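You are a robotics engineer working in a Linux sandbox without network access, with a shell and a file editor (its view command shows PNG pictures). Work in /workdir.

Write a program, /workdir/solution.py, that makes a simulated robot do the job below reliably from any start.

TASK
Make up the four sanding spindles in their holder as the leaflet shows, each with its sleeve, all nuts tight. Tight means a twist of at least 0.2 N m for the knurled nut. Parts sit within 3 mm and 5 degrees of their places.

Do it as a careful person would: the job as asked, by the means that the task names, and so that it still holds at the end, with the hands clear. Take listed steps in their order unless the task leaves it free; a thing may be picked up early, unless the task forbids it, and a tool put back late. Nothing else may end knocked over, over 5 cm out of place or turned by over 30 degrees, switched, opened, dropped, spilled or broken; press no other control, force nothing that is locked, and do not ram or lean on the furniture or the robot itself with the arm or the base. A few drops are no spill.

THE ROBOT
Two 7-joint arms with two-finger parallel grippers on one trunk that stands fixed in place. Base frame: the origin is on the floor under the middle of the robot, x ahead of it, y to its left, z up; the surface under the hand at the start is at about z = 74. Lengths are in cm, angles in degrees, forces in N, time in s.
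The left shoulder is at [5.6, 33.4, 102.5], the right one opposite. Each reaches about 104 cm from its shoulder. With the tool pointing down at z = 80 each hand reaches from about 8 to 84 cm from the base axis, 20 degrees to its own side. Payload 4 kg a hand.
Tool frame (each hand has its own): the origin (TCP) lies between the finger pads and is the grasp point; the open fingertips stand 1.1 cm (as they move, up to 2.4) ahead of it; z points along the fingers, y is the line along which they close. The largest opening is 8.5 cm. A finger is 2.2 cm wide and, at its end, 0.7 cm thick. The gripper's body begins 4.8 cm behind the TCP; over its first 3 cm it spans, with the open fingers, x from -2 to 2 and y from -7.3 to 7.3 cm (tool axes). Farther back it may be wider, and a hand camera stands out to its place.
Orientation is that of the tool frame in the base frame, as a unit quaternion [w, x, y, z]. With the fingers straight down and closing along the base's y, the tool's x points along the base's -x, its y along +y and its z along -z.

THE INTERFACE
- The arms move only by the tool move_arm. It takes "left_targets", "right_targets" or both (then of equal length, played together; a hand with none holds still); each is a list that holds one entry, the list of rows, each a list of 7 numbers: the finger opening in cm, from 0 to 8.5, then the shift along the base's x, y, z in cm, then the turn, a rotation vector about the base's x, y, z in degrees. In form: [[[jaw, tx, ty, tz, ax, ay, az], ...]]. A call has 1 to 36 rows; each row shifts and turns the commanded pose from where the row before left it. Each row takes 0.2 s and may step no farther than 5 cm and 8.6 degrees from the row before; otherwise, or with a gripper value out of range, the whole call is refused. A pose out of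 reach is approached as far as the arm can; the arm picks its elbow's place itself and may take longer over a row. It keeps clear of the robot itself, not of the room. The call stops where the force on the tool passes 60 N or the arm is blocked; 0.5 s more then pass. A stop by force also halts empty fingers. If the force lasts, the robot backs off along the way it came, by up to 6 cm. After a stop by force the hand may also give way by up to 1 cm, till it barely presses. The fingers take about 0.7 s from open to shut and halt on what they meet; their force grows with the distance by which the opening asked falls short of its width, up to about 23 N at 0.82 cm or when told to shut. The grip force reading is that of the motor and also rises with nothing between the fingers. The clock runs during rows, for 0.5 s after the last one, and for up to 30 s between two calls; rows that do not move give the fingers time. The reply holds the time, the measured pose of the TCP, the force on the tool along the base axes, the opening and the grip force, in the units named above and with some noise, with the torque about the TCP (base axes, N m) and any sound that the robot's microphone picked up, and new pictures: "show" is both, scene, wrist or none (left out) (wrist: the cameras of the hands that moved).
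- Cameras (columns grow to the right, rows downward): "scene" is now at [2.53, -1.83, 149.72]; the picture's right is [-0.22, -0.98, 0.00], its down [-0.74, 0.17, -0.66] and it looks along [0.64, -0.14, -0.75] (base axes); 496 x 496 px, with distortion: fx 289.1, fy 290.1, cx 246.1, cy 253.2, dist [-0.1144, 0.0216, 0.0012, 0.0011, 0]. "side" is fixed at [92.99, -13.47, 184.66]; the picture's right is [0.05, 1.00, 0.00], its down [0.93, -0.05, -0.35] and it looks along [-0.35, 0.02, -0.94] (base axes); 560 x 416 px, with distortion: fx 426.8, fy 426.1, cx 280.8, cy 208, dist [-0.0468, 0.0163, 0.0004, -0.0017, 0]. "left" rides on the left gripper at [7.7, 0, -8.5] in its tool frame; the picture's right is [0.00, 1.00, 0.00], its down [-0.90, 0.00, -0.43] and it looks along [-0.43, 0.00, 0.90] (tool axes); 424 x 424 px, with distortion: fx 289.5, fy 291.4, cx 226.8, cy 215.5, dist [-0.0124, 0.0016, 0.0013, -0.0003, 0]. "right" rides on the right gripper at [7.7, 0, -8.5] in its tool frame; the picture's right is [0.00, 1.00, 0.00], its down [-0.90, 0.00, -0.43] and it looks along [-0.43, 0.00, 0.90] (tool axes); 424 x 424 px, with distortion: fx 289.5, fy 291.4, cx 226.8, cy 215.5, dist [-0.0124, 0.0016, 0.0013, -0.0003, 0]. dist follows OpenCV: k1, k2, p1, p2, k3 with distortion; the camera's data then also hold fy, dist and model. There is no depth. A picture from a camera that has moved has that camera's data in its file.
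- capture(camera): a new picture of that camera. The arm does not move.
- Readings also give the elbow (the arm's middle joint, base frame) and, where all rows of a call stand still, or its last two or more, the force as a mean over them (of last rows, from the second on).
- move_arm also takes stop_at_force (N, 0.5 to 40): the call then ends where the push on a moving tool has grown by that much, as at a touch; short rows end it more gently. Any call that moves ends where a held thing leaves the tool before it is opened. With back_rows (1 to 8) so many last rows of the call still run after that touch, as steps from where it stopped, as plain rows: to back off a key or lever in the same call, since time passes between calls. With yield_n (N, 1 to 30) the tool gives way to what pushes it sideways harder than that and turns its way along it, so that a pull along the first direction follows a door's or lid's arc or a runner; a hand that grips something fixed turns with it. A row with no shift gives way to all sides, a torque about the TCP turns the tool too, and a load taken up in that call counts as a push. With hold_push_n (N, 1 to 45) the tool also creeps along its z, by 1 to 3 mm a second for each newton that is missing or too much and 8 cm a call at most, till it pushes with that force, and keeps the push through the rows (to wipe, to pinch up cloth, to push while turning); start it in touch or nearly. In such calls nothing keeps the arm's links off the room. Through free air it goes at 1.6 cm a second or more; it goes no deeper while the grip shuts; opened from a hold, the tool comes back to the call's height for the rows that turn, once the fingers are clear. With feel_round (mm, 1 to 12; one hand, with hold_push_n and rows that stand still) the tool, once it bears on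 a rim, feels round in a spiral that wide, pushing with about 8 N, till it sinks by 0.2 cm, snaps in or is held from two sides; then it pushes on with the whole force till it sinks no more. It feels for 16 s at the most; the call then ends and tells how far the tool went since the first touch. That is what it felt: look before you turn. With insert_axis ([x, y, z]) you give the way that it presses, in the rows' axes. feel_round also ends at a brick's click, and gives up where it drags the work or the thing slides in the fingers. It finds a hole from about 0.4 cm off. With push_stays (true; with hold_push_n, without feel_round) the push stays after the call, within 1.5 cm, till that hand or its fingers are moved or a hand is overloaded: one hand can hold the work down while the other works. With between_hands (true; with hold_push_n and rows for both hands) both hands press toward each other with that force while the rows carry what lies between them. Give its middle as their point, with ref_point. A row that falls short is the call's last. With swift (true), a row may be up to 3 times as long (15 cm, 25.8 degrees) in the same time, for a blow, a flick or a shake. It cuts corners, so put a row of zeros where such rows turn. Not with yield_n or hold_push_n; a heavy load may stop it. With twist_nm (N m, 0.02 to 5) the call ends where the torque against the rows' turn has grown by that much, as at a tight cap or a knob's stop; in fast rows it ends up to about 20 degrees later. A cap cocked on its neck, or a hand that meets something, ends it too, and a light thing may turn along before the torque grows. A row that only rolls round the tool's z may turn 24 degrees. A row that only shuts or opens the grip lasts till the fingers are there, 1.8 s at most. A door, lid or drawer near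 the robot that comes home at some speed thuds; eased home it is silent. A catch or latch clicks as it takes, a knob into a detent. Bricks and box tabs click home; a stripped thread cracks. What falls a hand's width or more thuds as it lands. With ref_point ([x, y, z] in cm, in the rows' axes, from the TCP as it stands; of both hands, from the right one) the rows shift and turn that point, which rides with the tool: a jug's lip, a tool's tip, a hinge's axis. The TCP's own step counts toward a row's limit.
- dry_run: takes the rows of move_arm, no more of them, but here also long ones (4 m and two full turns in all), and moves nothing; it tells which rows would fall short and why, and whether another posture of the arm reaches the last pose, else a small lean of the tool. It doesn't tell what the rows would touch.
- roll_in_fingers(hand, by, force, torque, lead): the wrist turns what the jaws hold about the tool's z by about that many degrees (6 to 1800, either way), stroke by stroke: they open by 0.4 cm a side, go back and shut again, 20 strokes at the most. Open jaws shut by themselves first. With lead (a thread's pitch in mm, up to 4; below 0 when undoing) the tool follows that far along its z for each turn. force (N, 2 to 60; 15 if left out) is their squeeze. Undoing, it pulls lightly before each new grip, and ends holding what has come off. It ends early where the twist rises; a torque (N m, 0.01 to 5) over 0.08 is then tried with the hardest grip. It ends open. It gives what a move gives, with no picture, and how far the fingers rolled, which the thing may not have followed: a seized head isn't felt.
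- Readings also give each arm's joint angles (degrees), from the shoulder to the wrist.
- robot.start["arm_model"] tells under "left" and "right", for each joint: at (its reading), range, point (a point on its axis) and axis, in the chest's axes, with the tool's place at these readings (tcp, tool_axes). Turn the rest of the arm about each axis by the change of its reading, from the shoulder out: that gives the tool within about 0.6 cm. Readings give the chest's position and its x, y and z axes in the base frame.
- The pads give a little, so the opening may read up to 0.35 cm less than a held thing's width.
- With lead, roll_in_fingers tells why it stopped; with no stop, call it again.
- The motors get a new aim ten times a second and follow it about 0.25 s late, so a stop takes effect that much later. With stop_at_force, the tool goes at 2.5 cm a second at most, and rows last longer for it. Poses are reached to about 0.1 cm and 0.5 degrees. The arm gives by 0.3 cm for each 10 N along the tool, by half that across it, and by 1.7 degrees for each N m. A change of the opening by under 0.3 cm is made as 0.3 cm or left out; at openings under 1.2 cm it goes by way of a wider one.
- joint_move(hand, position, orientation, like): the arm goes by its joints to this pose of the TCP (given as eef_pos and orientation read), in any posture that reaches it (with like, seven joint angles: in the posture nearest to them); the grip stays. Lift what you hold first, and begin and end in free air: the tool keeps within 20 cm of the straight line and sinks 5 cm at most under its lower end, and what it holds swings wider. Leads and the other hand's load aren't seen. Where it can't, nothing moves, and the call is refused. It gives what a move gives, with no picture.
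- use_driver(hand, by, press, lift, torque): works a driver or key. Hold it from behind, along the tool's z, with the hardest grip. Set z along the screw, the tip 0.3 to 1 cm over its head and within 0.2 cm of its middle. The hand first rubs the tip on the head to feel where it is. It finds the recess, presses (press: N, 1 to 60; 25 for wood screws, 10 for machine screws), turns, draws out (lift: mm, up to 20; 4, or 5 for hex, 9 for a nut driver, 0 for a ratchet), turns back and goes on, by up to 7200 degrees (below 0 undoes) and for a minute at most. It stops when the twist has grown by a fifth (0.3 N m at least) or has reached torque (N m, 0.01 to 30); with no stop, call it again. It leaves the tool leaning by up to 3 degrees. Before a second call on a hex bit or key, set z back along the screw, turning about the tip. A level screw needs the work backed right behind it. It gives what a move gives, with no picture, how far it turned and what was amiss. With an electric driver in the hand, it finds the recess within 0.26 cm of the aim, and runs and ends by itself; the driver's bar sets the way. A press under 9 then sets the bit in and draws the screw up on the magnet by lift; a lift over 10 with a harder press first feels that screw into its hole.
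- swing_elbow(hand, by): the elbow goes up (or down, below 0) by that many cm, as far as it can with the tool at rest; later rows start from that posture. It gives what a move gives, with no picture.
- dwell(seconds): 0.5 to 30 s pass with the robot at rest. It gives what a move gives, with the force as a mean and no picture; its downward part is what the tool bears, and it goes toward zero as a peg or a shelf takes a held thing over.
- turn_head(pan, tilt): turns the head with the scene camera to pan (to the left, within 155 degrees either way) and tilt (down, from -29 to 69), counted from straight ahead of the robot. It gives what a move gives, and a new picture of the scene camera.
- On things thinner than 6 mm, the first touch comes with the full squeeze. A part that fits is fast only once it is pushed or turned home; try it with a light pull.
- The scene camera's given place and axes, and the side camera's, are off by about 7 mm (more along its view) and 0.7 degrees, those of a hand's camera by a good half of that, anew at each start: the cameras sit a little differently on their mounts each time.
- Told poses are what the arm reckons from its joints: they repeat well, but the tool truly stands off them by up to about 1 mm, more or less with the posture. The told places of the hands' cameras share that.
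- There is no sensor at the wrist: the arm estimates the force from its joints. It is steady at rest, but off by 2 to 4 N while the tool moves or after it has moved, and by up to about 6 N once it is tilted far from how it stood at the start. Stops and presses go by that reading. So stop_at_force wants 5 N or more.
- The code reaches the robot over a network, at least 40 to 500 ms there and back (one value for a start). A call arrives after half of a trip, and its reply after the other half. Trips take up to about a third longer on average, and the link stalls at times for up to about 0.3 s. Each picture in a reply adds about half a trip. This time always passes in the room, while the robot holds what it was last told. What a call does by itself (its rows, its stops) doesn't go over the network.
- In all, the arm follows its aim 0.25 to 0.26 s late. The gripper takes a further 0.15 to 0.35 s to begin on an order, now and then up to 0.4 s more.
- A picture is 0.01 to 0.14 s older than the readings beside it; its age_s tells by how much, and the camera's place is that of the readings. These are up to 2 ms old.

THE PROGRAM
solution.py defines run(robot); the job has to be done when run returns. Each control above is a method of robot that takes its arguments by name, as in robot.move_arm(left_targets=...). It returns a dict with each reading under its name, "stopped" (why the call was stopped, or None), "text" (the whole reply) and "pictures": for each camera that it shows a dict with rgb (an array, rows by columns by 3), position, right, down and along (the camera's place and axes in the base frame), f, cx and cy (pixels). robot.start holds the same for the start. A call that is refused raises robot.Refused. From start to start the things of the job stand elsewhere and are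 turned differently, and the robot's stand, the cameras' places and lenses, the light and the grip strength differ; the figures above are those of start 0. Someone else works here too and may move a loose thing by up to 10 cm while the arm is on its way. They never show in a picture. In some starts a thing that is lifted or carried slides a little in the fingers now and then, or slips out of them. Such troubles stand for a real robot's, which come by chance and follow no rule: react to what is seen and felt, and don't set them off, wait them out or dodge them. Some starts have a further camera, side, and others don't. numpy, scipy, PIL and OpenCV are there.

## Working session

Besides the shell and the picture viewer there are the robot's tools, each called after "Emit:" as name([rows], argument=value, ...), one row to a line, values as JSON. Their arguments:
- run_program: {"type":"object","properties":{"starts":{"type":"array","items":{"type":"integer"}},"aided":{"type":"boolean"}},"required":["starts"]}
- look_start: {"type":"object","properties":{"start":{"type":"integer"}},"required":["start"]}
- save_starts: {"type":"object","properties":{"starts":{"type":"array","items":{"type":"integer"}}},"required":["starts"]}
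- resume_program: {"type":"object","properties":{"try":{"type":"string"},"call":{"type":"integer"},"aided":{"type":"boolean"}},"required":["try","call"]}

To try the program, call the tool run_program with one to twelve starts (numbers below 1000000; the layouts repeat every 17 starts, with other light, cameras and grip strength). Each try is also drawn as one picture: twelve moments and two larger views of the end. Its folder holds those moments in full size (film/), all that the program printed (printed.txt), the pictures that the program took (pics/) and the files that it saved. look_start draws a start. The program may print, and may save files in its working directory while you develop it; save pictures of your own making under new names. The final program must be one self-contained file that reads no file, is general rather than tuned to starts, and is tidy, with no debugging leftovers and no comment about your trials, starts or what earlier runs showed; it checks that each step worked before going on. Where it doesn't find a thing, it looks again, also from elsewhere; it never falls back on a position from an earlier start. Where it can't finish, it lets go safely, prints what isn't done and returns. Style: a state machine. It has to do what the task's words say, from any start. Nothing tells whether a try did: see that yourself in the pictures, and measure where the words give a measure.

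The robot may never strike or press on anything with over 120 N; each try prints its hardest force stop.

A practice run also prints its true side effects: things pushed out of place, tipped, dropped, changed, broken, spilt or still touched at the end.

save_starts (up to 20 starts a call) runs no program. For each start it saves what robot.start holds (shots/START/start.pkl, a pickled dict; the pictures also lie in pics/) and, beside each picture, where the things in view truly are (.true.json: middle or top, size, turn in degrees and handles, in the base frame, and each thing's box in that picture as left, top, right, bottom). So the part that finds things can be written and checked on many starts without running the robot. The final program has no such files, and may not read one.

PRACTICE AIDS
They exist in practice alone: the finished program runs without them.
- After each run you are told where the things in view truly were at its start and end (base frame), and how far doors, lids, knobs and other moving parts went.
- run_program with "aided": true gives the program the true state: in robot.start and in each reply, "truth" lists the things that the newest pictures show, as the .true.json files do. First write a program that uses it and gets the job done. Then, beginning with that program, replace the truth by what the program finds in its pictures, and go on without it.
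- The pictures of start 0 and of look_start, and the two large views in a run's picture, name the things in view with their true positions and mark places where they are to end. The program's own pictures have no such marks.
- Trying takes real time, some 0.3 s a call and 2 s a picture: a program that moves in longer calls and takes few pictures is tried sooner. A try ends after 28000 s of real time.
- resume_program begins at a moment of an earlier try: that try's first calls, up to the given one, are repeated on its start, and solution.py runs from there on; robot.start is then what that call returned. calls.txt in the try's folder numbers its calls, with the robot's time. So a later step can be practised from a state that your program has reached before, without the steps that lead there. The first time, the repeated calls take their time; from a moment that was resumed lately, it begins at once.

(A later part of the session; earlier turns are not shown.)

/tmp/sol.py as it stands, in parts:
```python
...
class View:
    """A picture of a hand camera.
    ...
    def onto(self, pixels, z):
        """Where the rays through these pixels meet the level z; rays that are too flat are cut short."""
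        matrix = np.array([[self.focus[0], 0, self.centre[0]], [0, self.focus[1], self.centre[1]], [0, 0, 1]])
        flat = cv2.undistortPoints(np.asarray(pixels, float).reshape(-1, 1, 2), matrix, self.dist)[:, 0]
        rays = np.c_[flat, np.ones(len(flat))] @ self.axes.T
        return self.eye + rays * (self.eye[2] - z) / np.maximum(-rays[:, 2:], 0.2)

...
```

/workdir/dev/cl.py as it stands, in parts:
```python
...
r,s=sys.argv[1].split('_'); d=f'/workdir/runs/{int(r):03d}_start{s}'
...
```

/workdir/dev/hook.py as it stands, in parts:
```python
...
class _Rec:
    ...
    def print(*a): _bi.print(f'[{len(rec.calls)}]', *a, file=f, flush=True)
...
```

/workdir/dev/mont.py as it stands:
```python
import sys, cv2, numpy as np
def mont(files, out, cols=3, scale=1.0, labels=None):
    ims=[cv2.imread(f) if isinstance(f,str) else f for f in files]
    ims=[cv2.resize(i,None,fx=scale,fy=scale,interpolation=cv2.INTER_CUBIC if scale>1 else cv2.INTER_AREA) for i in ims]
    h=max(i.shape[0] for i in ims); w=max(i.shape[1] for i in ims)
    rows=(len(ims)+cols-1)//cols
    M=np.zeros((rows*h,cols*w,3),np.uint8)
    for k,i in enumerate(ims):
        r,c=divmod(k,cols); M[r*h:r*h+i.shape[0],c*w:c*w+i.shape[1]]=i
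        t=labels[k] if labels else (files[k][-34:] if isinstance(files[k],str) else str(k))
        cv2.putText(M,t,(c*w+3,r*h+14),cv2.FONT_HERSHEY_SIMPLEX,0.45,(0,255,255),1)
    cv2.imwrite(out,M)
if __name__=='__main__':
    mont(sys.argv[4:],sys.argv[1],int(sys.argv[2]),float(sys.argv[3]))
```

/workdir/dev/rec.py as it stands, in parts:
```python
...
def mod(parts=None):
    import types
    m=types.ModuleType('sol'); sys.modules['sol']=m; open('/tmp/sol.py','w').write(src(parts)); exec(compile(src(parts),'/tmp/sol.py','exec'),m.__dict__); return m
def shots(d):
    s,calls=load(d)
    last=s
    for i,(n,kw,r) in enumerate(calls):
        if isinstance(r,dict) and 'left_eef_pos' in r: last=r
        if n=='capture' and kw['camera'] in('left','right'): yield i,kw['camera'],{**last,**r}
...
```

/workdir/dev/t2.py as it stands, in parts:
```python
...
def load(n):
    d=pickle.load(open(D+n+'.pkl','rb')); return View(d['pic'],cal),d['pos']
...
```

```bash
cd /workdir; cat src/p1_view.py; cat dev/build.sh; cat dev/replay.py; cat dev/hook.py; cat dev/trace.py
```

```text
# ---------------------------------------------------------------- pictures

class View:
    """A picture of a hand camera.

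    `mount` is that camera's shift and turn off its told place, `tones` are the table's in its earlier pictures.
    """

    def __init__(self, picture, tcp, opening, mount, tones=()):
        self.rgb = np.asarray(picture["rgb"], np.float32)
        self.tcp, self.opening, self.mount = np.array(tcp, float), opening, mount
        u, _, vt = np.linalg.svd(np.column_stack([picture[k] for k in ("right", "down", "along")]))
        self.tool = u @ vt @ CAMERA_AXES.T
        self.focus = np.array([picture["f"], picture.get("fy", picture["f"])])
        self.centre = np.array([picture["cx"], picture["cy"]])
        self.dist = np.array(picture.get("dist", np.zeros(5)), float)
        self.place()
        self.fingers = self.cover([self.tcp + b @ self.tool.T for b in finger_blocks(opening)], 2)
        self._sort_colours(tones)

    def place(self, mount=None):
        mount = self.mount if mount is None else mount
        self.eye = self.tcp + self.tool @ (CAMERA_AT + CAMERA_AXES @ mount[:3])
        self.axes = self.tool @ CAMERA_AXES @ Rotation.from_rotvec(np.radians(mount[3:])).as_matrix()

    def project(self, points):
        local = (np.asarray(points, float) - self.eye) @ self.axes
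        flat = np.clip(local[..., :2] / np.maximum(local[..., 2:], 0.05), -2.5, 2.5)
        x, y = flat[..., 0], flat[..., 1]
        k1, k2, p1, p2, k3 = self.dist
        r2 = np.minimum(x * x + y * y, 1.5)
        gain = 1 + r2 * (k1 + r2 * (k2 + r2 * k3))
        bent = np.stack([x * gain + 2 * p1 * x * y + p2 * (r2 + 2 * x * x),
                         y * gain + 2 * p2 * x * y + p1 * (r2 + 2 * y * y)], -1)
        return bent * self.focus + self.centre

    def onto(self, pixels, z):
        """Where the rays through these pixels meet the level z; rays that are too flat are cut short."""
        matrix = np.array([[self.focus[0], 0, self.centre[0]], [0, self.focus[1], self.centre[1]], [0, 0, 1]])
        flat = cv2.undistortPoints(np.asarray(pixels, float).reshape(-1, 1, 2), matrix, self.dist)[:, 0]
        rays = np.c_[flat, np.ones(len(flat))] @ self.axes.T
        return self.eye + rays * (self.eye[2] - z) / np.maximum(-rays[:, 2:], 0.2)

    def cover(self, solids, margin=0):
        """Mask of the pixels that the hulls of these sets of points cover."""
        mask = np.zeros(self.rgb.shape[:2], np.uint8)
        for points in solids:
            cv2.fillConvexPoly(mask, cv2.convexHull(np.int32(self.project(points).round())), 1)
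        return grow(mask, margin)

    def sample(self, image, pixels, outside=0.0):
        return map_coordinates(np.asarray(image, np.float32), [pixels[..., 1], pixels[..., 0]], order=1, cval=outside)

    def lay_flat(self, images, grid):
        """The images as they fall on a level grid of points."""
        pixels = self.project(grid).astype(np.float32)
        return [cv2.remap(np.asarray(image, np.float32), pixels, None, cv2.INTER_LINEAR) for image in images]

    def _sort_colours(self, earlier):
        """Sorts the pixels by their colour relative to the table top, the commonest pale dull colour."""
        logs = np.log(cv2.GaussianBlur(self.rgb, (0, 0), 0.8) + 4)
        tones = np.dstack([logs[..., 0] - logs[..., 1], logs[..., 2] - logs[..., 1], logs.mean(2)])
        some = tones[~self.fingers][::7]
        some = some[some[:, 2] > np.median(some[:, 2]) - 0.5]
        votes, reds, blues = np.histogram2d(some[:, 0], some[:, 1], bins=40, range=[[-0.2, 0.3], [-0.4, 0.1]])
        i, j = np.unravel_index(cv2.GaussianBlur(votes, (0, 0), 1.5).argmax(), votes.shape)
        near = np.hypot(some[:, 0] - reds[i], some[:, 1] - blues[j]) < 0.06
        self.tone = np.median(some[near], axis=0)
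        if len(earlier) > 2 and np.abs(self.tone - np.median(earlier, axis=0))[:2].max() > 0.05:
            self.tone = np.median(earlier, axis=0)
        red, blue, light = np.moveaxis(tones - self.tone, 2, 0)
        self.warmth = red - blue
        self.blue = self.warmth < -0.6
        self.red = (red + 0.8 * blue > 0.08) & (red > 0.07)
        self.dark = (light < -0.8) & ~self.blue
        self.brass = (blue + 1.2 * red < -0.17) & (red > 0) & ~self.dark
        plain = ~(self.blue | self.dark | self.brass | (red + 0.8 * blue > 0.2))
        self.wood = plain & (self.warmth > 0.22) & (red > 0.08)
        self.pale = plain & (blue - 0.5 * red > 0.075)
        self.paper = self.pale & (light > 0.05)
        self.table = plain & (np.abs(red) < 0.08) & (np.abs(blue + 0.02) < 0.09)
        self.mirrored = np.zeros_like(plain)    # the table's colour where the table is known not to be

    def colour_of(self, family):
        return {"drum": self.dark & ~self.red, "sleeve": self.red, "washer": self.pale | self.mirrored,
                "nut": self.blue | self.dark & (self.warmth < -0.25)}[family]

    @functools.lru_cache(8)
    def contrast(self, family):
        """Images of which one at least rises from a part of this family to its surroundings."""
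        red, green, blue = np.moveaxis(self.rgb, 2, 0)
        if family == "drum":
            return [green, 100 * self.warmth * self.dark]     # the latter tells rubber from shadow
        if family == "sleeve":
            return [2.25 * green - red - blue]
        if family == "nut":
            ratio = 60 * np.log((red + 10) / (blue + 10))     # cut off, so that a wall in shade counts like the top
            return [np.maximum(ratio - np.median(ratio[self.table]), -27)]
        return [3 * (red - blue), -0.4 * green] if family == "washer" else [3 * (red - blue)]


def grow(mask, margin):
    mask = np.asarray(mask, np.uint8)
    if margin:
        mask = cv2.dilate(mask, cv2.getStructuringElement(cv2.MORPH_ELLIPSE, (2 * margin + 1,) * 2))
    return mask.astype(bool)


def level_grid(low, high, cell, z):
    xs, ys = (np.arange(a, b, cell) for a, b in zip(low, high))
    return np.stack(np.meshgrid(xs, ys, [z], indexing="ij"), -1)[:, :, 0]


def outline(view, points, count=80):
    """Spots along the outline of a convex solid, their pixels, and the outward normals there."""
    pixels = view.project(points)
    hull = cv2.convexHull(pixels.astype(np.float32), returnPoints=False)[:, 0]
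    hull = np.append(hull, hull[0])
    run = np.r_[0, np.cumsum(np.linalg.norm(np.diff(pixels[hull], axis=0), axis=1))]
    stops = np.linspace(0, run[-1], count, endpoint=False)
    spots = np.column_stack([np.interp(stops, run, points[hull, k]) for k in range(3)])
    pixels = view.project(spots)
    normals = (np.roll(pixels, -1, 0) - np.roll(pixels, 1, 0))[:, ::-1] * [1, -1]
    normals /= np.linalg.norm(normals, axis=1, keepdims=True) + 1e-9
    return spots, pixels, normals * np.sign(((pixels - pixels.mean(0)) * normals).sum())


def find_edges(view, images, pixels, normals, reach):
    """Along each normal: how far out the steepest rise of the images lies, and how steep it is."""
    steps = np.arange(-reach - 2, reach + 2.01, 0.25)
    profiles = [view.sample(image, pixels[:, None] + steps[:, None] * normals[:, None]) for image in images]
    slope = 4 * gaussian_filter1d(profiles, 3, axis=2, order=1, mode="nearest").max(0)
    peak = slope[:, 8:-8].argmax(1) + 8
    before, at, after = (slope[np.arange(len(peak)), peak + k] for k in (-2, 0, 2))
    offset = steps[peak] + 0.5 * np.clip(0.5 * (before - after) / np.minimum(before - 2 * at + after, -1e-6), -1, 1)
    return offset, np.where((peak > 8) & (peak < len(steps) - 9), at, 0.0)


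def in_sight(view, pixels, hidden, border=5):
    size = np.array(view.rgb.shape[1::-1])
    return ((pixels > border) & (pixels < size - 1 - border)).all(-1) & (view.sample(hidden, pixels, 1) < 0.5)


def edge_terms(view, hidden, solid, reach, axes, hinges):
    """For spots along a solid's outline: whether they are in sight and have an edge near, how far out it lies,
    and how far they move out as the solid is shifted along the axes, tilted about the hinges or grown."""
    if solid.kind is NUT and not solid.upright:
        hidden = hidden | grow(view.brass, 1)
    spots, pixels, normals = outline(view, solid.points())
    seen = in_sight(view, pixels, hidden)
    offset, steepness = find_edges(view, view.contrast(solid.kind.family), pixels, normals, reach)
    arm = spots - solid.middle
    radial = arm - np.outer(arm @ solid.axis, solid.axis)
    radial /= np.linalg.norm(radial, axis=1, keepdims=True) + 1e-9
    motions = [*axes.T, np.cross(hinges[0], arm), np.cross(hinges[1], arm), radial]
    jacobian = np.column_stack([((view.project(spots + 1e-3 * m) - pixels) * normals).sum(1) * 1e3 for m in motions])
    return seen, seen & (steepness > 3), offset, jacobian


def fit_solid(view, solid, hidden, slack, reach=(4, 3, 2), yaw=0.0, also=()):
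    """Moves a solid until its outline lies on edges of the picture, and `also` of others (view, hidden).

    `slack` tells how far x, y, z, the tilts about x and y, and the radius may be off at the outset;
    x points along `yaw`. With x along a lying solid, the first tilt is its turn on the table.
    """
    slack = np.array(slack, float) * [1, 1, 1, math.radians(1), math.radians(1), 1]
    axes = turn("z", yaw)
    hinges = np.array([np.cross(axes[:, 1], solid.axis), axes[:, 1]])
    change, fitted = np.zeros(6), solid
    for width in reach:
        terms = [edge_terms(*sight, fitted, width, axes, hinges) for sight in [(view, hidden), *also]]
        seen, found, offset, jacobian = map(np.array, zip(*terms))
        if found.sum(1).min() < 8:
            return replace(solid, support=0.0, visible=seen.mean(1).min())
        jacobian = jacobian * slack
        wanted, rest = offset + jacobian @ change, offset
        for spread in np.geomspace(width, 0.6, 8):
            weighted = (jacobian * (found / (1 + (rest / spread) ** 2) ** 2)[..., None]).reshape(-1, 6).T
            change = np.linalg.solve(weighted @ jacobian.reshape(-1, 6) + np.eye(6), weighted @ wanted.ravel())
            rest = wanted - jacobian @ change
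        moved = change * slack
        axis = Rotation.from_rotvec(moved[3:5] @ hinges).apply(solid.axis)
        fitted = centred(solid.kind, solid.middle + axes @ moved[:3], axis, propped=solid.propped,
                         grown=solid.grown + moved[5], visible=seen.mean(1).min(),
                         support=((found & (np.abs(rest) < 1.2)).sum(1) / seen.sum(1)).min())
    return fitted
cd /workdir; (python3 -c "import sys; sys.path.insert(0,'dev'); from rec import *; print(src(),end='')"; for f in "$@"; do cat dev/$f.py; done) > solution.py; python3 -m pyflakes solution.py 2>/dev/null; python3 -c "import solution"; wc -l solution.py


# ---- development: the first calls are answered from an earlier try's record
class _Replay:
    def __init__(s, robot, path, n):
        s._r = robot; s.start, s.old = _pk.load(open(path + '/rec.pkl', 'rb')); s.n = n; s.i = 0; s.Refused = robot.Refused
    def __getattr__(s, name):
        def g(**kw):
            s.i += 1
            if s.i > s.n: return getattr(s._r, name)(**kw)
            assert s.old[s.i - 1][0] == name, (s.i, name, s.old[s.i - 1][:2])
            return s.old[s.i - 1][2]
        return g
_run2 = run
def run(robot): _run2(_Replay(robot, *_REPLAY))


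# ---- development hook: records every call
import pickle as _pk, traceback as _tb, builtins as _bi
class _Rec:
    def __init__(s, robot):
        s._r = robot; s.start = robot.start; s.Refused = robot.Refused; s.calls = []
    def __getattr__(s, name):
        f = getattr(s._r, name)
        def g(**kw):
            try:
                r = f(**kw)
            except s._r.Refused as e:
                s.calls.append((name, kw, 'REFUSED ' + str(e))); raise
            s.calls.append((name, kw, r)); return r
        return g
_run = run
def run(robot):
    global print
    rec = _Rec(robot); f = open('log.txt', 'w')
    def print(*a): _bi.print(f'[{len(rec.calls)}]', *a, file=f, flush=True)
    try:
        _run(rec)
    except Exception:
        print(_tb.format_exc()); _bi.print(_tb.format_exc()[-600:])
    finally:
        _pk.dump((rec.start, rec.calls), open('rec.pkl', 'wb'))


# ---- development trace
def _wrap(name):
    f = getattr(Job, name)
    def g(self, *a, **k):
        r = f(self, *a, **k); h = self.hand
        np.set_printoptions(suppress=True, precision=2, linewidth=200)
        x = ''
        if name == 'choose' and r is State.APPROACH:
            q = self.grip; x = f'{q.hand.name} {q.part.foot} w{q.hand.winding(q.pose):.0f} l{q.pose.lean} c{q.cost:.1f}'
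        elif name == 'next_step': x = f'===== {self.step}'
        elif name == 'calibrate': x = f'{self.scene.holder} ' + ' '.join(f'{s[0].name[0]}{s[2][:2]}' for s in self.stations) + f' loose {len(self.scene.loose)}'
        elif name == 'measure_held':
            c = self.carried; x = f'{r.foot} d{h.axes.T @ (r.foot - c.foot)} tilt {r.tilt:.1f} g{r.grown:.2f} s{r.support:.2f} v{r.visible:.2f} o{h.opening} gf{h.read("grip_force")}'
        else: x = f'{h.name} {h.position} F{h.read("ft_force")}' + (f' foot {self.foot_height():.2f}' if self.held else '')
        print(f't{self.link.reply["t"]:.0f} {name}', x); return r
    setattr(Job, name, g)
for _n in [s.name.lower() for s in State if s is not State.END] + ['measure_held']: _wrap(_n)
_lg = Job.let_go
def _let_go(self):
    if self.held: print(f'   let go at {self.foot_height():.2f} F{self.hand.read("ft_force")}')
    _lg(self)
Job.let_go = _let_go

_fos = find_on_spindle
def find_on_spindle(view, seat, *a):
    p = _fos(view, seat, *a)
    print('   on spindle', p and f'{p.foot - seat.foot} tilt {p.tilt:.0f} s{p.support:.2f} v{p.visible:.2f}'); return p

_th = Job.turn_home
def _turn_home(self):
    r = _th(self); print(f'   turned home {r:.2f}'); return r
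Job.turn_home = _turn_home

_obs = Scene.observe
def _observe(self, view, held=None, sought=None, searching=False):
    r = _obs(self, view, held, sought, searching)
    if sought: print('   sees', [f'{p.middle} t{p.tilt:.0f} y{bearing(p.axis):.0f}{" P" * p.propped} s{p.support:.2f}' for p in r if p.kind == sought])
    return r
Scene.observe = _observe
```

```bash
cd /workdir; ls runs/028_start87/pics | grep -E "^(40[0-9]|41[0-9]|42[0-9]|44[0-9]|45[0-9])_left.png" | tr '\n' ' '; grep -n "" runs/028_start87/calls.txt | sed -n 400,404p | cut -c1-200; cat dev/rec.py | head -60
```

```text
404_left.png 408_left.png 447_left.png 449_left.png 457_left.png 400:400 635.1 s move_arm
401:401 635.3 s capture
402:402 637.5 s move_arm
403:403 637.6 s capture
404:404 638.5 s move_arm
import pickle,glob,sys,os,numpy as np,cv2
np.set_printoptions(suppress=True,precision=2,linewidth=170)
sys.path.insert(0,'/workdir/dev')
from mont import mont
def load(d): return pickle.load(open(d+'/rec.pkl','rb'))
def src(parts=None):
    fs=sorted(glob.glob('/workdir/src/p*.py'))
    return '\n\n'.join(open(f).read().rstrip('\n')+'\n' for f in fs[:parts])
def mod(parts=None):
    import types
    m=types.ModuleType('sol'); sys.modules['sol']=m; open('/tmp/sol.py','w').write(src(parts)); exec(compile(src(parts),'/tmp/sol.py','exec'),m.__dict__); return m
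def shots(d):
    s,calls=load(d)
    last=s
    for i,(n,kw,r) in enumerate(calls):
        if isinstance(r,dict) and 'left_eef_pos' in r: last=r
        if n=='capture' and kw['camera'] in('left','right'): yield i,kw['camera'],{**last,**r}
def truth(d):
    s,calls=load(d); T={}
    for r in [s]+[c[2] for c in calls if isinstance(c[2],dict)]:
        for t in r.get('truth') or []: T[(t['name'],tuple(t['centre']))]=t
    return list(T.values())
```

```bash
cd /workdir/dev; cat > pk.py <<'E'
import sys
from rec import *
d='/workdir/runs/'+sys.argv[1]; want=set(map(int,sys.argv[2:]))
ims=[cv2.resize(np.asarray(r['pictures'][c]['rgb']),None,fx=1.2,fy=1.2,interpolation=cv2.INTER_CUBIC) for i,c,r in shots(d) if i+1 in want]
while len(ims)%3: ims.append(ims[0]*0)
cv2.imwrite('m.png',np.vstack([np.hstack(ims[k:k+3]) for k in range(0,len(ims),3)])[...,::-1])
E
python3 pk.py 028_start87 401 403 417 420 428 450
```

```text
(no output)
```

View /workdir/dev/m.png

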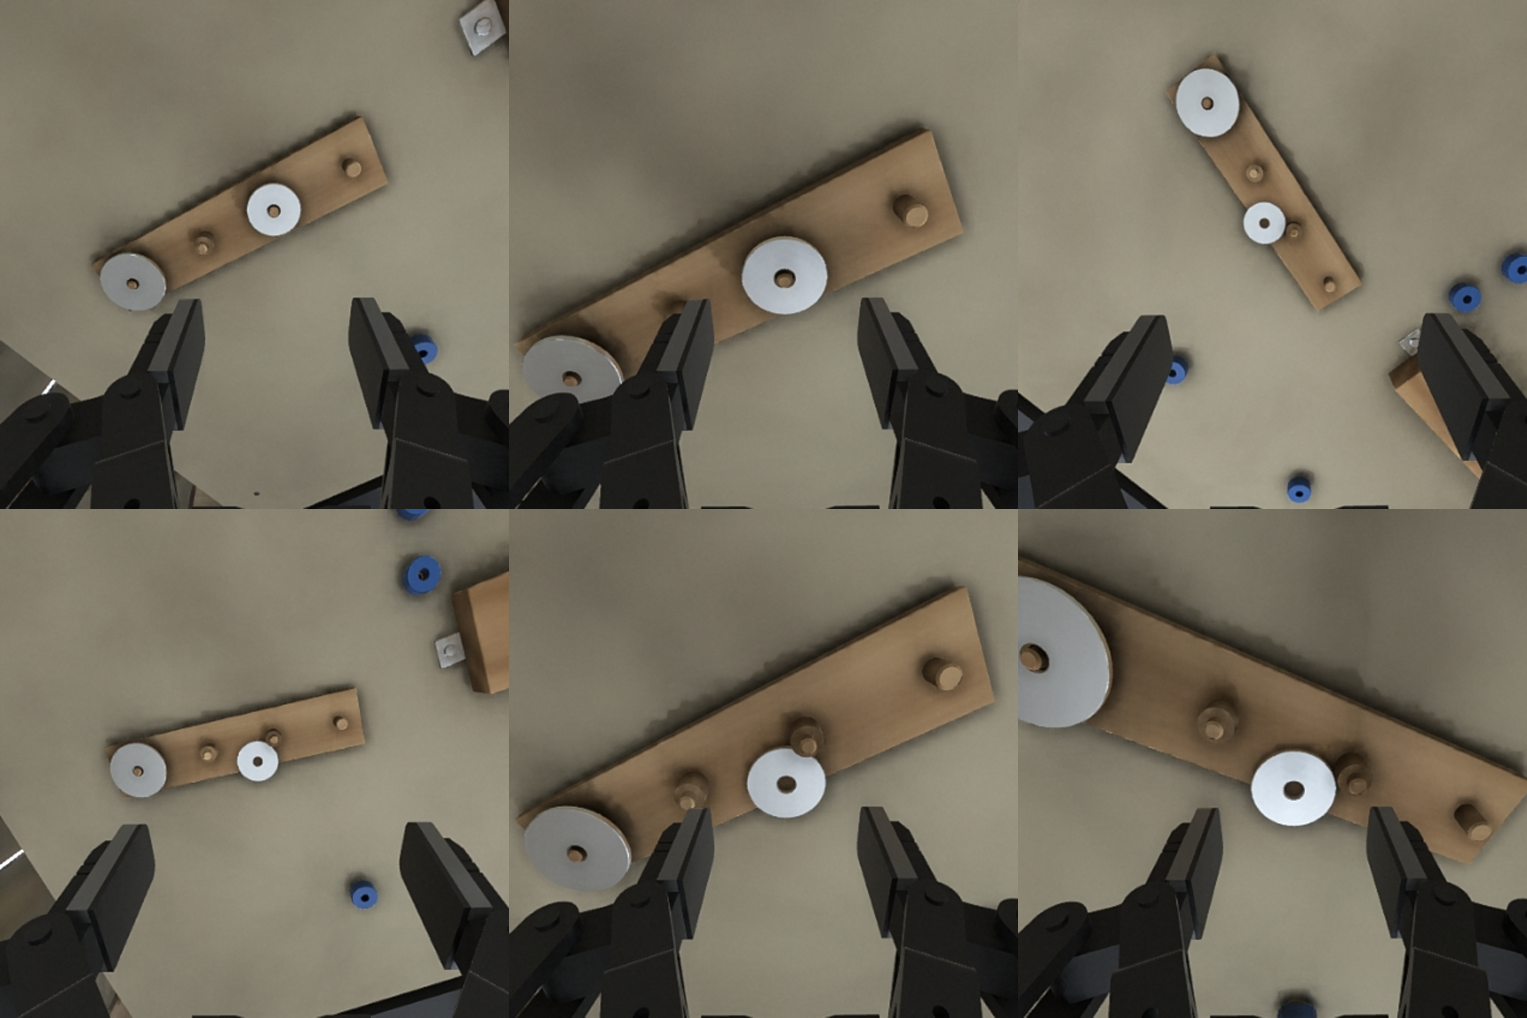

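```bash
cd /workdir; ls shots | head -30 | tr '\n' ' '; cat > /tmp/a.py <<'E'
import json,glob,numpy as np,os
np.set_printoptions(suppress=True,precision=2)
for s in sorted(os.listdir('shots'),key=int)[:17]:
    T={}
    for f in glob.glob(f'shots/{s}/**/*.true.json',recursive=True):
        j=json.load(open(f)); j=j if isinstance(j,list) else j.get('things',j)
        for t in j: T[t['name']]=t
    st=[t for n,t in T.items() if 'stand' in n]
    if not st: print(s,'none',list(T)); continue
    st=st[0]
    if s=='0': print(st)
    a=np.radians(st.get('yaw',st.get('turn',0))); R=np.array([[np.cos(a),np.sin(a)],[-np.sin(a),np.cos(a)]])
    print(s,st.get('centre'),st.get('yaw'),[(n.split()[0],R@(np.array(t['centre'][:2])-st['centre'][:2])) for n,t in T.items() if 'washer' in n and 'stand' not in n])
E
python3 /tmp/a.py
```

```text
0 1 10 11 12 13 14 15 16 2 3 4 5 6 7 8 9 {'name': 'washer stand', 'centre': [64.0, 22.4, 75.4], 'size': [23.0, 5.0, 2.8], 'yaw': -92.0, 'tilt': 0, 'foot_top_z': [74.0, 76.8], 'box': [160, 252, 289, 281]}
0 [64.0, 22.4, 75.4] -92.0 [('small', array([-2.2 ,  0.02])), ('medium', array([3.6 , 0.03])), ('large', array([-8.51,  0.  ]))]
1 none ['thin sanding sleeve', 'small sanding sleeve', 'small rubber drum', 'small washer', 'medium sanding sleeve', 'medium rubber drum', 'medium washer', 'large sanding sleeve', 'large rubber drum', 'large washer', 'knurled nut']
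2 [52.1, 19.0, 75.4] -98.0 [('small', array([-2.22, -0.01])), ('medium', array([3.63, 0.01])), ('large', array([-8.49,  0.02]))]
3 [53.8, 11.6, 75.4] -92.0 [('small', array([-2.2 ,  0.02])), ('medium', array([ 3.6 , -0.07])), ('large', array([-8.51,  0.  ]))]
4 [60.4, 13.7, 75.4] -113.0 [('small', array([-2.19,  0.05])), ('medium', array([3.68, 0.04])), ('large', array([-8.47, -0.01]))]
5 [63.1, 13.4, 75.4] -81.0 [('small', array([-2.14, -0.07])), ('medium', array([ 3.63, -0.07])), ('large', array([-8.52, -0.07]))]
6 [60.8, 14.9, 75.4] -63.0 [('small', array([-2.15, -0.03])), ('medium', array([3.62, 0.06])), ('large', array([-8.41,  0.02]))]
7 [65.9, 7.9, 75.4] -93.0 [('small', array([-2.2 , -0.02])), ('medium', array([3.6 , 0.09])), ('large', array([-8.51, -0.05]))]
8 none ['thin sanding sleeve', 'small sanding sleeve', 'small rubber drum', 'small washer', 'medium sanding sleeve', 'medium rubber drum', 'medium washer', 'large sanding sleeve', 'large rubber drum', 'large washer', 'knurled nut']
9 [56.6, 5.8, 75.4] -112.0 [('small', array([-2.25, -0.04])), ('medium', array([3.55, 0.03])), ('large', array([-8.52,  0.01]))]
10 [66.9, 11.9, 75.4] -95.0 [('small', array([-2.21,  0.01])), ('medium', array([3.61, 0.01])), ('large', array([-8.54,  0.06]))]
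11 [62.9, 11.0, 75.4] -114.0 [('small', array([-2.19,  0.01])), ('medium', array([ 3.62, -0.03])), ('large', array([-8.46,  0.07]))]
12 [66.0, 8.2, 75.4] -89.0 [('small', array([-2.2 ,  0.04])), ('medium', array([3.6 , 0.04])), ('large', array([-8.5 ,  0.05]))]
13 [45.8, 15.2, 75.4] -97.0 [('small', array([-2.21, -0.07])), ('medium', array([ 3.53, -0.07])), ('large', array([-8.55, -0.14]))]
14 [64.8, 12.5, 75.4] -97.0 [('small', array([-2.21, -0.07])), ('medium', array([3.52, 0.03])), ('large', array([-8.56, -0.04]))]
15 [72.1, 26.2, 75.4] -120.0 [('small', array([-2.2,  0. ])), ('medium', array([3.67, 0.04])), ('large', array([-8.42, -0.01]))]
16 [71.5, 11.4, 75.4] -81.0 [('small', array([-2.22,  0.05])), ('medium', array([3.55, 0.05])), ('large', array([-8.5 ,  0.03]))]
```

```bash
cd /workdir/dev; cat > /tmp/b.py <<'E'
import sys; sys.path.insert(0,'/workdir/dev')
from rec import *
m=mod()
V={i+1:m.View(r['pictures'][c],r[c+'_eef_pos'],r[c+'_opening'],np.zeros(6)) for i,c,r in shots('/workdir/runs/028_start87') if i+1 in (401,403,417,428)}
for k,pts in {401:[(133,284),(203,247),(274,211),(353,169)],417:[(1207-1018,103),(1254-1018,173),(1294-1018,232),(1330-1018,287)]}.items():
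    P=V[k].onto(np.array(pts)/1.2,76.8); print(P, np.linalg.norm(np.diff(P,axis=0),axis=1))
v=V[428]
for pts,z in (([(926-509,676-509),(961-509,676-509)],76.8),([(797-509,745-509),(820-509,745-509)],76.8),([(788-509,735-509),(824-509,735-509)],76.2)):
    P=v.onto(np.array(pts)/1.2,z); print(np.linalg.norm(P[0]-P[1]))
E
python3 /tmp/b.py; cd ..; python3 dev/cl.py 28_83 296 308 | cut -c1-260;  python3 dev/cl.py 28_87 1130 1140 | cut -c1-260; cat dev/cl.py
```

```text
[[53.44 26.93 76.8 ]
 [52.62 20.71 76.8 ]
 [51.78 15.08 76.8 ]
 [51.05  9.32 76.8 ]] [6.27 5.69 5.81]
[[53.6  27.57 76.8 ]
 [52.73 21.37 76.8 ]
 [51.95 15.61 76.8 ]
 [51.08  9.82 76.8 ]] [6.27 5.81 5.85]
1.2938164924966713
0.9189284535413464
1.4856497693822523
296 move_arm r {'rows': 1, 'sum': [0.0, 0.0, 0.0, 0.0, 0.0, 0.0], 'jaw': np.float64(6.8)} -> [57.91, -20.64, 81.57] J [7, 45, -11, 86, 9, 50, 70] E [35, -30, 132] F [0.1, -0.3, 0.8] o 6.84  
297 move_arm r {'rows': 7, 'sum': [0.0, 0.0, 9.7, 0.1, 0.0, 0.4], 'jaw': np.float64(6.8)} -> [57.88, -20.64, 90.94] J [6, 38, -13, 80, 8, 63, 71] E [32, -31, 136] F [-0.8, -0.9, 0.5] o 6.84  
298 move_arm r {'rows': 1, 'sum': [-0.0, -0.1, -0.0, -0.5, -0.0, -0.4], 'jaw': np.float64(8.5)} -> [57.88, -20.71, 90.94] J [6, 38, -12, 80, 8, 64, 71] E [32, -31, 136] F [-0.4, -1.5, 0.3] o 8.52  
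299 swing_elbow r {'by': 25} -> [57.88, -20.71, 90.95] J [6, 38, -12, 80, 8, 64, 71] E [32, -31, 136] F [-0.4, -1.4, 0.4] o 8.52  force: 0.1 right_joint angles: [6.1, 37.8, -12.3, 79.5, 8.3, 63.6, 70.7] right_elbow: [31.6, -30.79, 135.81] right hand out of rea
300 capture right
301 move_arm r {'rows': 8, 'sum': [-12.4, -17.6, 5.5, -0.0, -0.2, -45.2], 'jaw': np.float64(8.5)} -> [45.3, -38.38, 96.45] J [-9, 17, -1, 103, 0, 60, 53] E [18, -35, 143] F [0.0, -1.8, 0.1] o 8.52  
302 move_arm r {'rows': 8, 'sum': [-12.4, -17.6, 5.5, 0.1, 0.1, -45.2], 'jaw': np.float64(8.5)} -> [32.96, -55.99, 101.91] J [-27, 8, 15, 103, -2, 69, 43] E [11, -36, 144] F [-0.5, -2.5, -0.1] o 8.52  
303 move_arm l {'rows': 7, 'sum': [17.6, 1.5, -5.5, 0.1, 0.2, 10.2], 'jaw': np.float64(4.0)} -> [55.64, 26.51, 96.48] J [-138, -49, -103, 79, 133, -88, -159] E [29, 10, 129] F [-1.3, -0.1, -2.4] o 3.96  
304 swing_elbow l {'by': 25} -> [55.66, 26.57, 96.55] J [-150, -36, -135, 80, 154, -75, -174] E [27, 19, 136] F [-1.1, 0.6, -1.2] o 3.96  e: 0.1 left_joint angles: [-149.5, -36.1, -134.9, 80.1, 154.4, -75.0, -174.4] left_elbow: [26.8, 18.8, 136.2] left hand ou
305 move_arm l {'rows': 7, 'sum': [17.6, 1.5, -5.5, 0.2, -0.7, 10.2], 'jaw': np.float64(4.0)} -> [70.34, 27.72, 91.92] J [-156, -75, -78, 45, 93, -109, -176] E [43, 16, 113] F [-1.5, -1.1, -0.4] o 3.96  : 0.0 left_joint angles: [-156.5, -74.6, -77.9, 44.6, 92.
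306 move_arm l {'rows': 1, 'sum': [0.0, 0.0, 0.0, 0.0, 0.0, 0.0], 'jaw': np.float64(4.0)} -> [70.34, 27.74, 91.91] J [-156, -74, -78, 45, 93, -109, -175] E [43, 16, 113] F [-1.6, -0.4, -0.7] o 3.96  
307 move_arm l {'rows': 8, 'sum': [1.5, 0.2, -0.4, -0.3, -0.2, -49.1], 'jaw': np.float64(4.0)} -> [71.83, 27.94, 91.48] J [-159, -75, -78, 39, 90, -109, -129] E [44, 18, 113] F [-2.3, 0.0, -1.0] o 3.96  
308 swing_elbow l {'by': 25} -> [71.83, 27.91, 91.47] J [-172, -57, -161, 40, 164, -85, -145] E [41, 26, 126] F [0.5, 2.0, -1.4] o 3.96   0.0 left_joint angles: [-171.9, -56.6, -160.9, 40.5, 163.8, -84.8, -145.3] left_elbow: [40.61, 26.3, 125.53] left hand out
1130 swing_elbow l {'by': 25} -> [47.55, 25.73, 91.01] J [-131, -38, -114, 102, 142, -66, -175] E [22, 12, 135] F [0.4, 0.4, 0.5] o 5.32   0.0 left_joint angles: [-131.2, -38.3, -114.0, 101.8, 141.7, -65.8, -175.2] left_elbow: [22.4, 12.11, 135.1] left hand ou
1131 capture left
1132 move_arm l {'rows': 7, 'sum': [-0.1, 0.2, -9.8, -0.0, 0.2, -0.1], 'jaw': np.float64(5.3)} -> [47.43, 25.94, 81.17] J [-132, -52, -112, 108, 124, -62, -161] E [28, 7, 128] F [-1.0, 0.5, -0.3] o 5.32  
1133 capture left
1134 move_arm l {'rows': 1, 'sum': [0.2, 0.1, 0.0, 0.0, -0.0, -0.0], 'jaw': np.float64(5.3)} -> [47.65, 25.98, 81.22] J [-132, -53, -112, 108, 124, -62, -161] E [28, 7, 128] F [-1.1, 0.3, 0.4] o 5.32  
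1135 move_arm l {'stop_at_force': 9.0, 'rows': 6, 'sum': [0.0, 0.0, -3.0, 0.0, -0.0, -0.0], 'jaw': np.float64(5.3)} -> [47.63, 26.03, 78.76] J [-134, -55, -114, 109, 120, -60, -158] E [29, 7, 126] F [-1.5, 0.8, 3.4] o 5.36 stopped in row 6 (left hand): the for
1136 move_arm l {'rows': 1, 'sum': [0.0, 0.0, 0.0, 0.0, 0.0, 0.0], 'jaw': np.float64(5.3)} -> [47.64, 26.03, 78.77] J [-134, -55, -114, 109, 120, -60, -158] E [29, 7, 126] F [-1.5, 0.7, 3.8] o 5.36  
1137 move_arm l {'rows': 9, 'sum': [0.0, 0.0, 12.2, 0.1, -0.1, -0.1], 'jaw': np.float64(5.3)} -> [47.65, 25.99, 90.95] J [-127, -47, -100, 102, 132, -75, -166] E [24, 7, 131] F [0.0, -0.2, -0.8] o 5.32  
1138 move_arm l {'rows': 6, 'sum': [0.0, 0.0, 5.0, 6.6, -7.3, 35.4], 'jaw': np.float64(8.5)} -> [47.62, 26.1, 95.15] J [-129, -82, -51, 102, 108, -117, -176] E [32, 0, 108] F [-0.5, 0.0, -0.9] o 8.53   0.1 left_joint angles: [-129.1, -82.2, -50.6, 101.5, 107.9
1139 move_arm l {'rows': 1, 'sum': [0.0, 0.0, 0.0, 0.0, 0.0, 0.0], 'jaw': np.float64(8.5)} -> [47.62, 26.08, 95.17] J [-129, -82, -51, 102, 108, -117, -176] E [32, 0, 108] F [-0.5, -0.1, -0.6] o 8.53  
1140 move_arm l {'rows': 8, 'sum': [-9.6, -1.1, 6.8, -4.0, 7.3, -54.7], 'jaw': np.float64(8.5)} -> [38.04, 24.97, 102.09] J [-113, -53, -64, 105, 133, -101, -129] E [18, 2, 127] F [-1.3, -0.8, 0.4] o 8.53  
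# cl.py run a b : calls a..b (1-based) with joints
from rec import *
r,s=sys.argv[1].split('_'); d=f'/workdir/runs/{int(r):03d}_start{s}'
st,calls=load(d)
for i in range(int(sys.argv[2])-1,min(int(sys.argv[3]),len(calls))):
    n,kw,r=calls[i]
    h=kw.get('hand') or kw.get('camera') or ('left' if 'left_targets' in kw else 'right')
    if isinstance(r,str): print(i+1,n,r); continue
    o={k:v for k,v in kw.items() if 'targets' not in k and k not in('hand','camera')}
    if n=='move_arm':
        R=np.array(kw[h+'_targets'][0]); o['rows']=len(R); o['sum']=R[:,1:].sum(0).round(1).tolist(); o['jaw']=round(R[-1,0],2)
    if h+'_eef_pos' not in r: print(i+1,n,h); continue
    print(i+1,n,h[0],o,'->',r[h+'_eef_pos'],'J',np.round(r[h+'_joint angles']).astype(int).tolist(),'E',np.round(r[h+'_elbow']).astype(int).tolist(),'F',r[h+'_ft_force'],'o',r[h+'_opening'],(r['stopped'] or '')[:100], r['text'][r['text'].find('out of reach')-120:][:330].replace('\n',' ') if 'out of reach' in r['text'] else '')
```

```bash
cd /workdir/dev; cat > fl.py <<'E'
# fl.py glob : when does a wrist flip (j6<0) or a shoulder mirror
from rec import *
for d in sorted(glob.glob('/workdir/runs/'+sys.argv[1])):
    if not os.path.exists(d+'/rec.pkl'): continue
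    st,calls=load(d); last={h:st[h+'_joint angles'] for h in('left','right')}
    if any(last[h][5]<0 or abs(last[h][0])>80 for h in last): print(d[-14:],'START',last)
    for i,(n,kw,r) in enumerate(calls):
        if not isinstance(r,dict) or 'left_joint angles' not in r: continue
        for h in last:
            J=r[h+'_joint angles']
            if (J[5]<0)!=(last[h][5]<0) or n=='joint_move' and kw['hand']==h: print(d[-14:],i+1,n,h,np.round(last[h]).astype(int),'->',np.round(J).astype(int),r[h+'_eef_pos'])
            last[h]=J
E
python3 fl.py '028*'; python3 fl.py '025*'; python3 fl.py '027*'
```

```text
ns/028_start83 168 move_arm left [  21   30  -38  132  149   30 -142] -> [  85   32   53  102  150  -60 -151] [34.15, 0.03, 91.08]
ns/028_start83 176 joint_move left [  83   15   85  108  164  -72 -173] -> [-104  -22  -93  105  157  -75 -163] [38.02, 24.99, 102.0]
ns/028_start83 337 joint_move left [-111  -13 -109  105  166  -71 -174] -> [  80   36  106  108  146  -85 -147] [37.99, 25.08, 102.02]
ns/028_start83 398 joint_move left [  83   14   85  108  165  -72 -174] -> [-104  -22  -93  105  157  -75 -163] [38.0, 25.07, 102.02]
ns/028_start83 462 joint_move left [-110  -14 -109  105  166  -71 -175] -> [  81   36  106  108  146  -84 -148] [38.0, 24.92, 101.94]
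ns/028_start83 769 joint_move left [  83   14   85  108  165  -72 -174] -> [-105  -22  -93  104  157  -76 -163] [38.03, 24.99, 102.0]
ns/028_start83 906 joint_move left [-113  -13 -112  105  167  -71 -175] -> [  80   35  106  108  146  -85 -147] [37.98, 25.06, 102.04]
ns/028_start87 736 move_arm left [  32   32  -31  124  146   26 -139] -> [  90   33   53  102  150  -61 -151] [30.95, -2.56, 90.99]
ns/028_start87 744 joint_move left [  83   14   84  108  165  -71 -174] -> [-105  -22  -94  104  158  -75 -164] [38.01, 24.99, 102.01]
ns/028_start87 1142 joint_move left [-109  -15 -106  104  164  -72 -172] -> [  80   35  105  107  146  -85 -147] [38.06, 24.98, 102.12]
ns/028_start87 1188 joint_move left [  83   14   85  108  165  -72 -174] -> [-104  -22  -94  104  158  -75 -164] [37.99, 25.01, 102.13]
ns/028_start87 1227 joint_move left [-106  -17 -101  105  162  -73 -170] -> [  81   36  106  108  146  -85 -147] [37.96, 24.99, 102.2]
ns/028_start87 1259 joint_move left [  83   14   85  108  165  -72 -174] -> [-104  -22  -93  105  157  -75 -163] [38.0, 25.09, 102.14]
ns/028_start87 1347 joint_move left [-106  -17 -101  105  163  -72 -170] -> [  80   35  106  108  146  -84 -147] [37.95, 25.06, 101.92]
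ns/028_start87 1407 joint_move left [  84   15   87  108  164  -71 -172] -> [-103  -22  -92  105  157  -75 -163] [38.0, 25.01, 101.94]
ns/028_start90 764 move_arm left [ 57  25   7 101  -4  54   4] -> [ 46  28  -7 127  -6 -24   8] [40.27, -11.22, 91.12]
ns/028_start90 772 move_arm left [ 45  28  -9 126  -8 -22  10] -> [ 60  25  11 101  -6  54   6] [32.52, -1.39, 91.0]
ns/025_start64 START {'left': [134.3, -40.6, 88.2, 92.4, 40.6, 89.2, 132.7], 'right': [18.4, 23.8, -21.7, 79.3, 9.0, 78.4, 139.6]}
ns/025_start64 5 joint_move left [151  -5 137 108   4  69 -15] -> [-23   8 -42 105   6  69 -20] [38.01, 25.05, 102.07]
ns/025_start66 190 move_arm left [ 37  34  33 122  31   9 -78] -> [ 38  43  36 124  28  -1 -80] [53.63, 33.92, 78.75]
ns/025_start66 194 move_arm left [ 38  43  36 124  29  -2 -79] -> [ 33  23  26 118  31  23 -73] [53.56, 33.92, 90.98]
ns/027_start79 1193 move_arm right [ -1  26  -5 100   2  54  -6] -> [ 21  26  20 134   6 -28 -14] [58.43, -30.18, 91.02]
ns/027_start79 1199 move_arm right [ 19  26  18 134   7 -28 -14] -> [ -6  26 -12 100   6  54  -9] [49.41, -30.64, 91.09]
ns/027_start82 1239 move_arm right [-34  33 -15  98 -28  50 102] -> [-65  52 -74 133 -51 -55  71] [55.95, -47.63, 91.06]
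ns/027_start82 1248 move_arm right [-22  25  -7 134  -3 -28   6] -> [-14  26   4 100  -3  54   4] [47.94, -45.41, 90.99]
ns/027_start83 320 move_arm left [  32   30  -37  131  148   30 -142] -> [  95   32   52  102  151  -60 -152] [27.62, -4.6, 91.07]
ns/027_start83 328 joint_move left [  83   15   86  108  164  -72 -173] -> [-104  -22  -93  105  157  -75 -163] [38.08, 24.96, 101.98]
ns/027_start83 635 joint_move left [-107  -17 -102  105  163  -72 -170] -> [  80   35  106  108  146  -85 -147] [37.92, 25.04, 102.0]
ns/027_start83 736 joint_move left [  83   14   84  108  165  -72 -174] -> [-104  -22  -94  105  157  -75 -163] [38.01, 24.89, 101.97]
ns/027_start83 851 joint_move left [-107  -17 -102  105  163  -73 -170] -> [  80   36  106  108  146  -85 -148] [38.01, 24.9, 102.0]
ns/027_start83 909 joint_move left [  83   13   83  108  166  -71 -174] -> [-104  -21  -95  105  158  -74 -164] [38.09, 24.97, 101.94]
ns/027_start83 1128 joint_move left [-110  -14 -107  105  165  -71 -173] -> [  80   36  106  108  146  -85 -147] [38.03, 24.99, 102.03]
```

```bash
cd /workdir/dev; cat > fl2.py <<'E'
from rec import *
for d in sorted(glob.glob('/workdir/runs/'+sys.argv[1])):
    if not os.path.exists(d+'/rec.pkl'): continue
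    st,calls=load(d); out=[]
    for h in('left','right'):
        on=None; 
        for i,(n,kw,r) in enumerate(calls):
            if not isinstance(r,dict) or 'left_joint angles' not in r: continue
            J=np.abs(r[h+'_joint angles']); c=min(J[0],J[2])>80 or J[4]>90
            if c and on is None: on=(i+1,np.round(r[h+'_joint angles']).astype(int).tolist())
            if not c and on: out.append(f'{h[0]}{on[0]}-{i+1} {on[1]}'); on=None
        if on: out.append(f'{h[0]}{on[0]}-end {on[1]}')
    if out: print(d[-11:],len(out),'; '.join(out[:4]))
E
python3 fl2.py '028*'; python3 fl2.py '025*'; python3 fl2.py '027*'
```

```text
028_start83 2 l149-156 [33, 34, 18, 128, 102, 23, -155]; l157-end [33, 19, -3, 136, 107, 29, -143]
028_start87 1 l727-end [61, 23, 2, 130, 101, 32, -142]
025_start64 1 l1-5 [132, -26, 101, 98, 27, 78, 84]
027_start79 1 r205-212 [-4, 41, 17, 129, 108, 16, 14]
027_start83 2 l298-308 [29, 34, 13, 128, 100, 26, -153]; l309-end [38, 18, -3, 138, 105, 31, -144]
```

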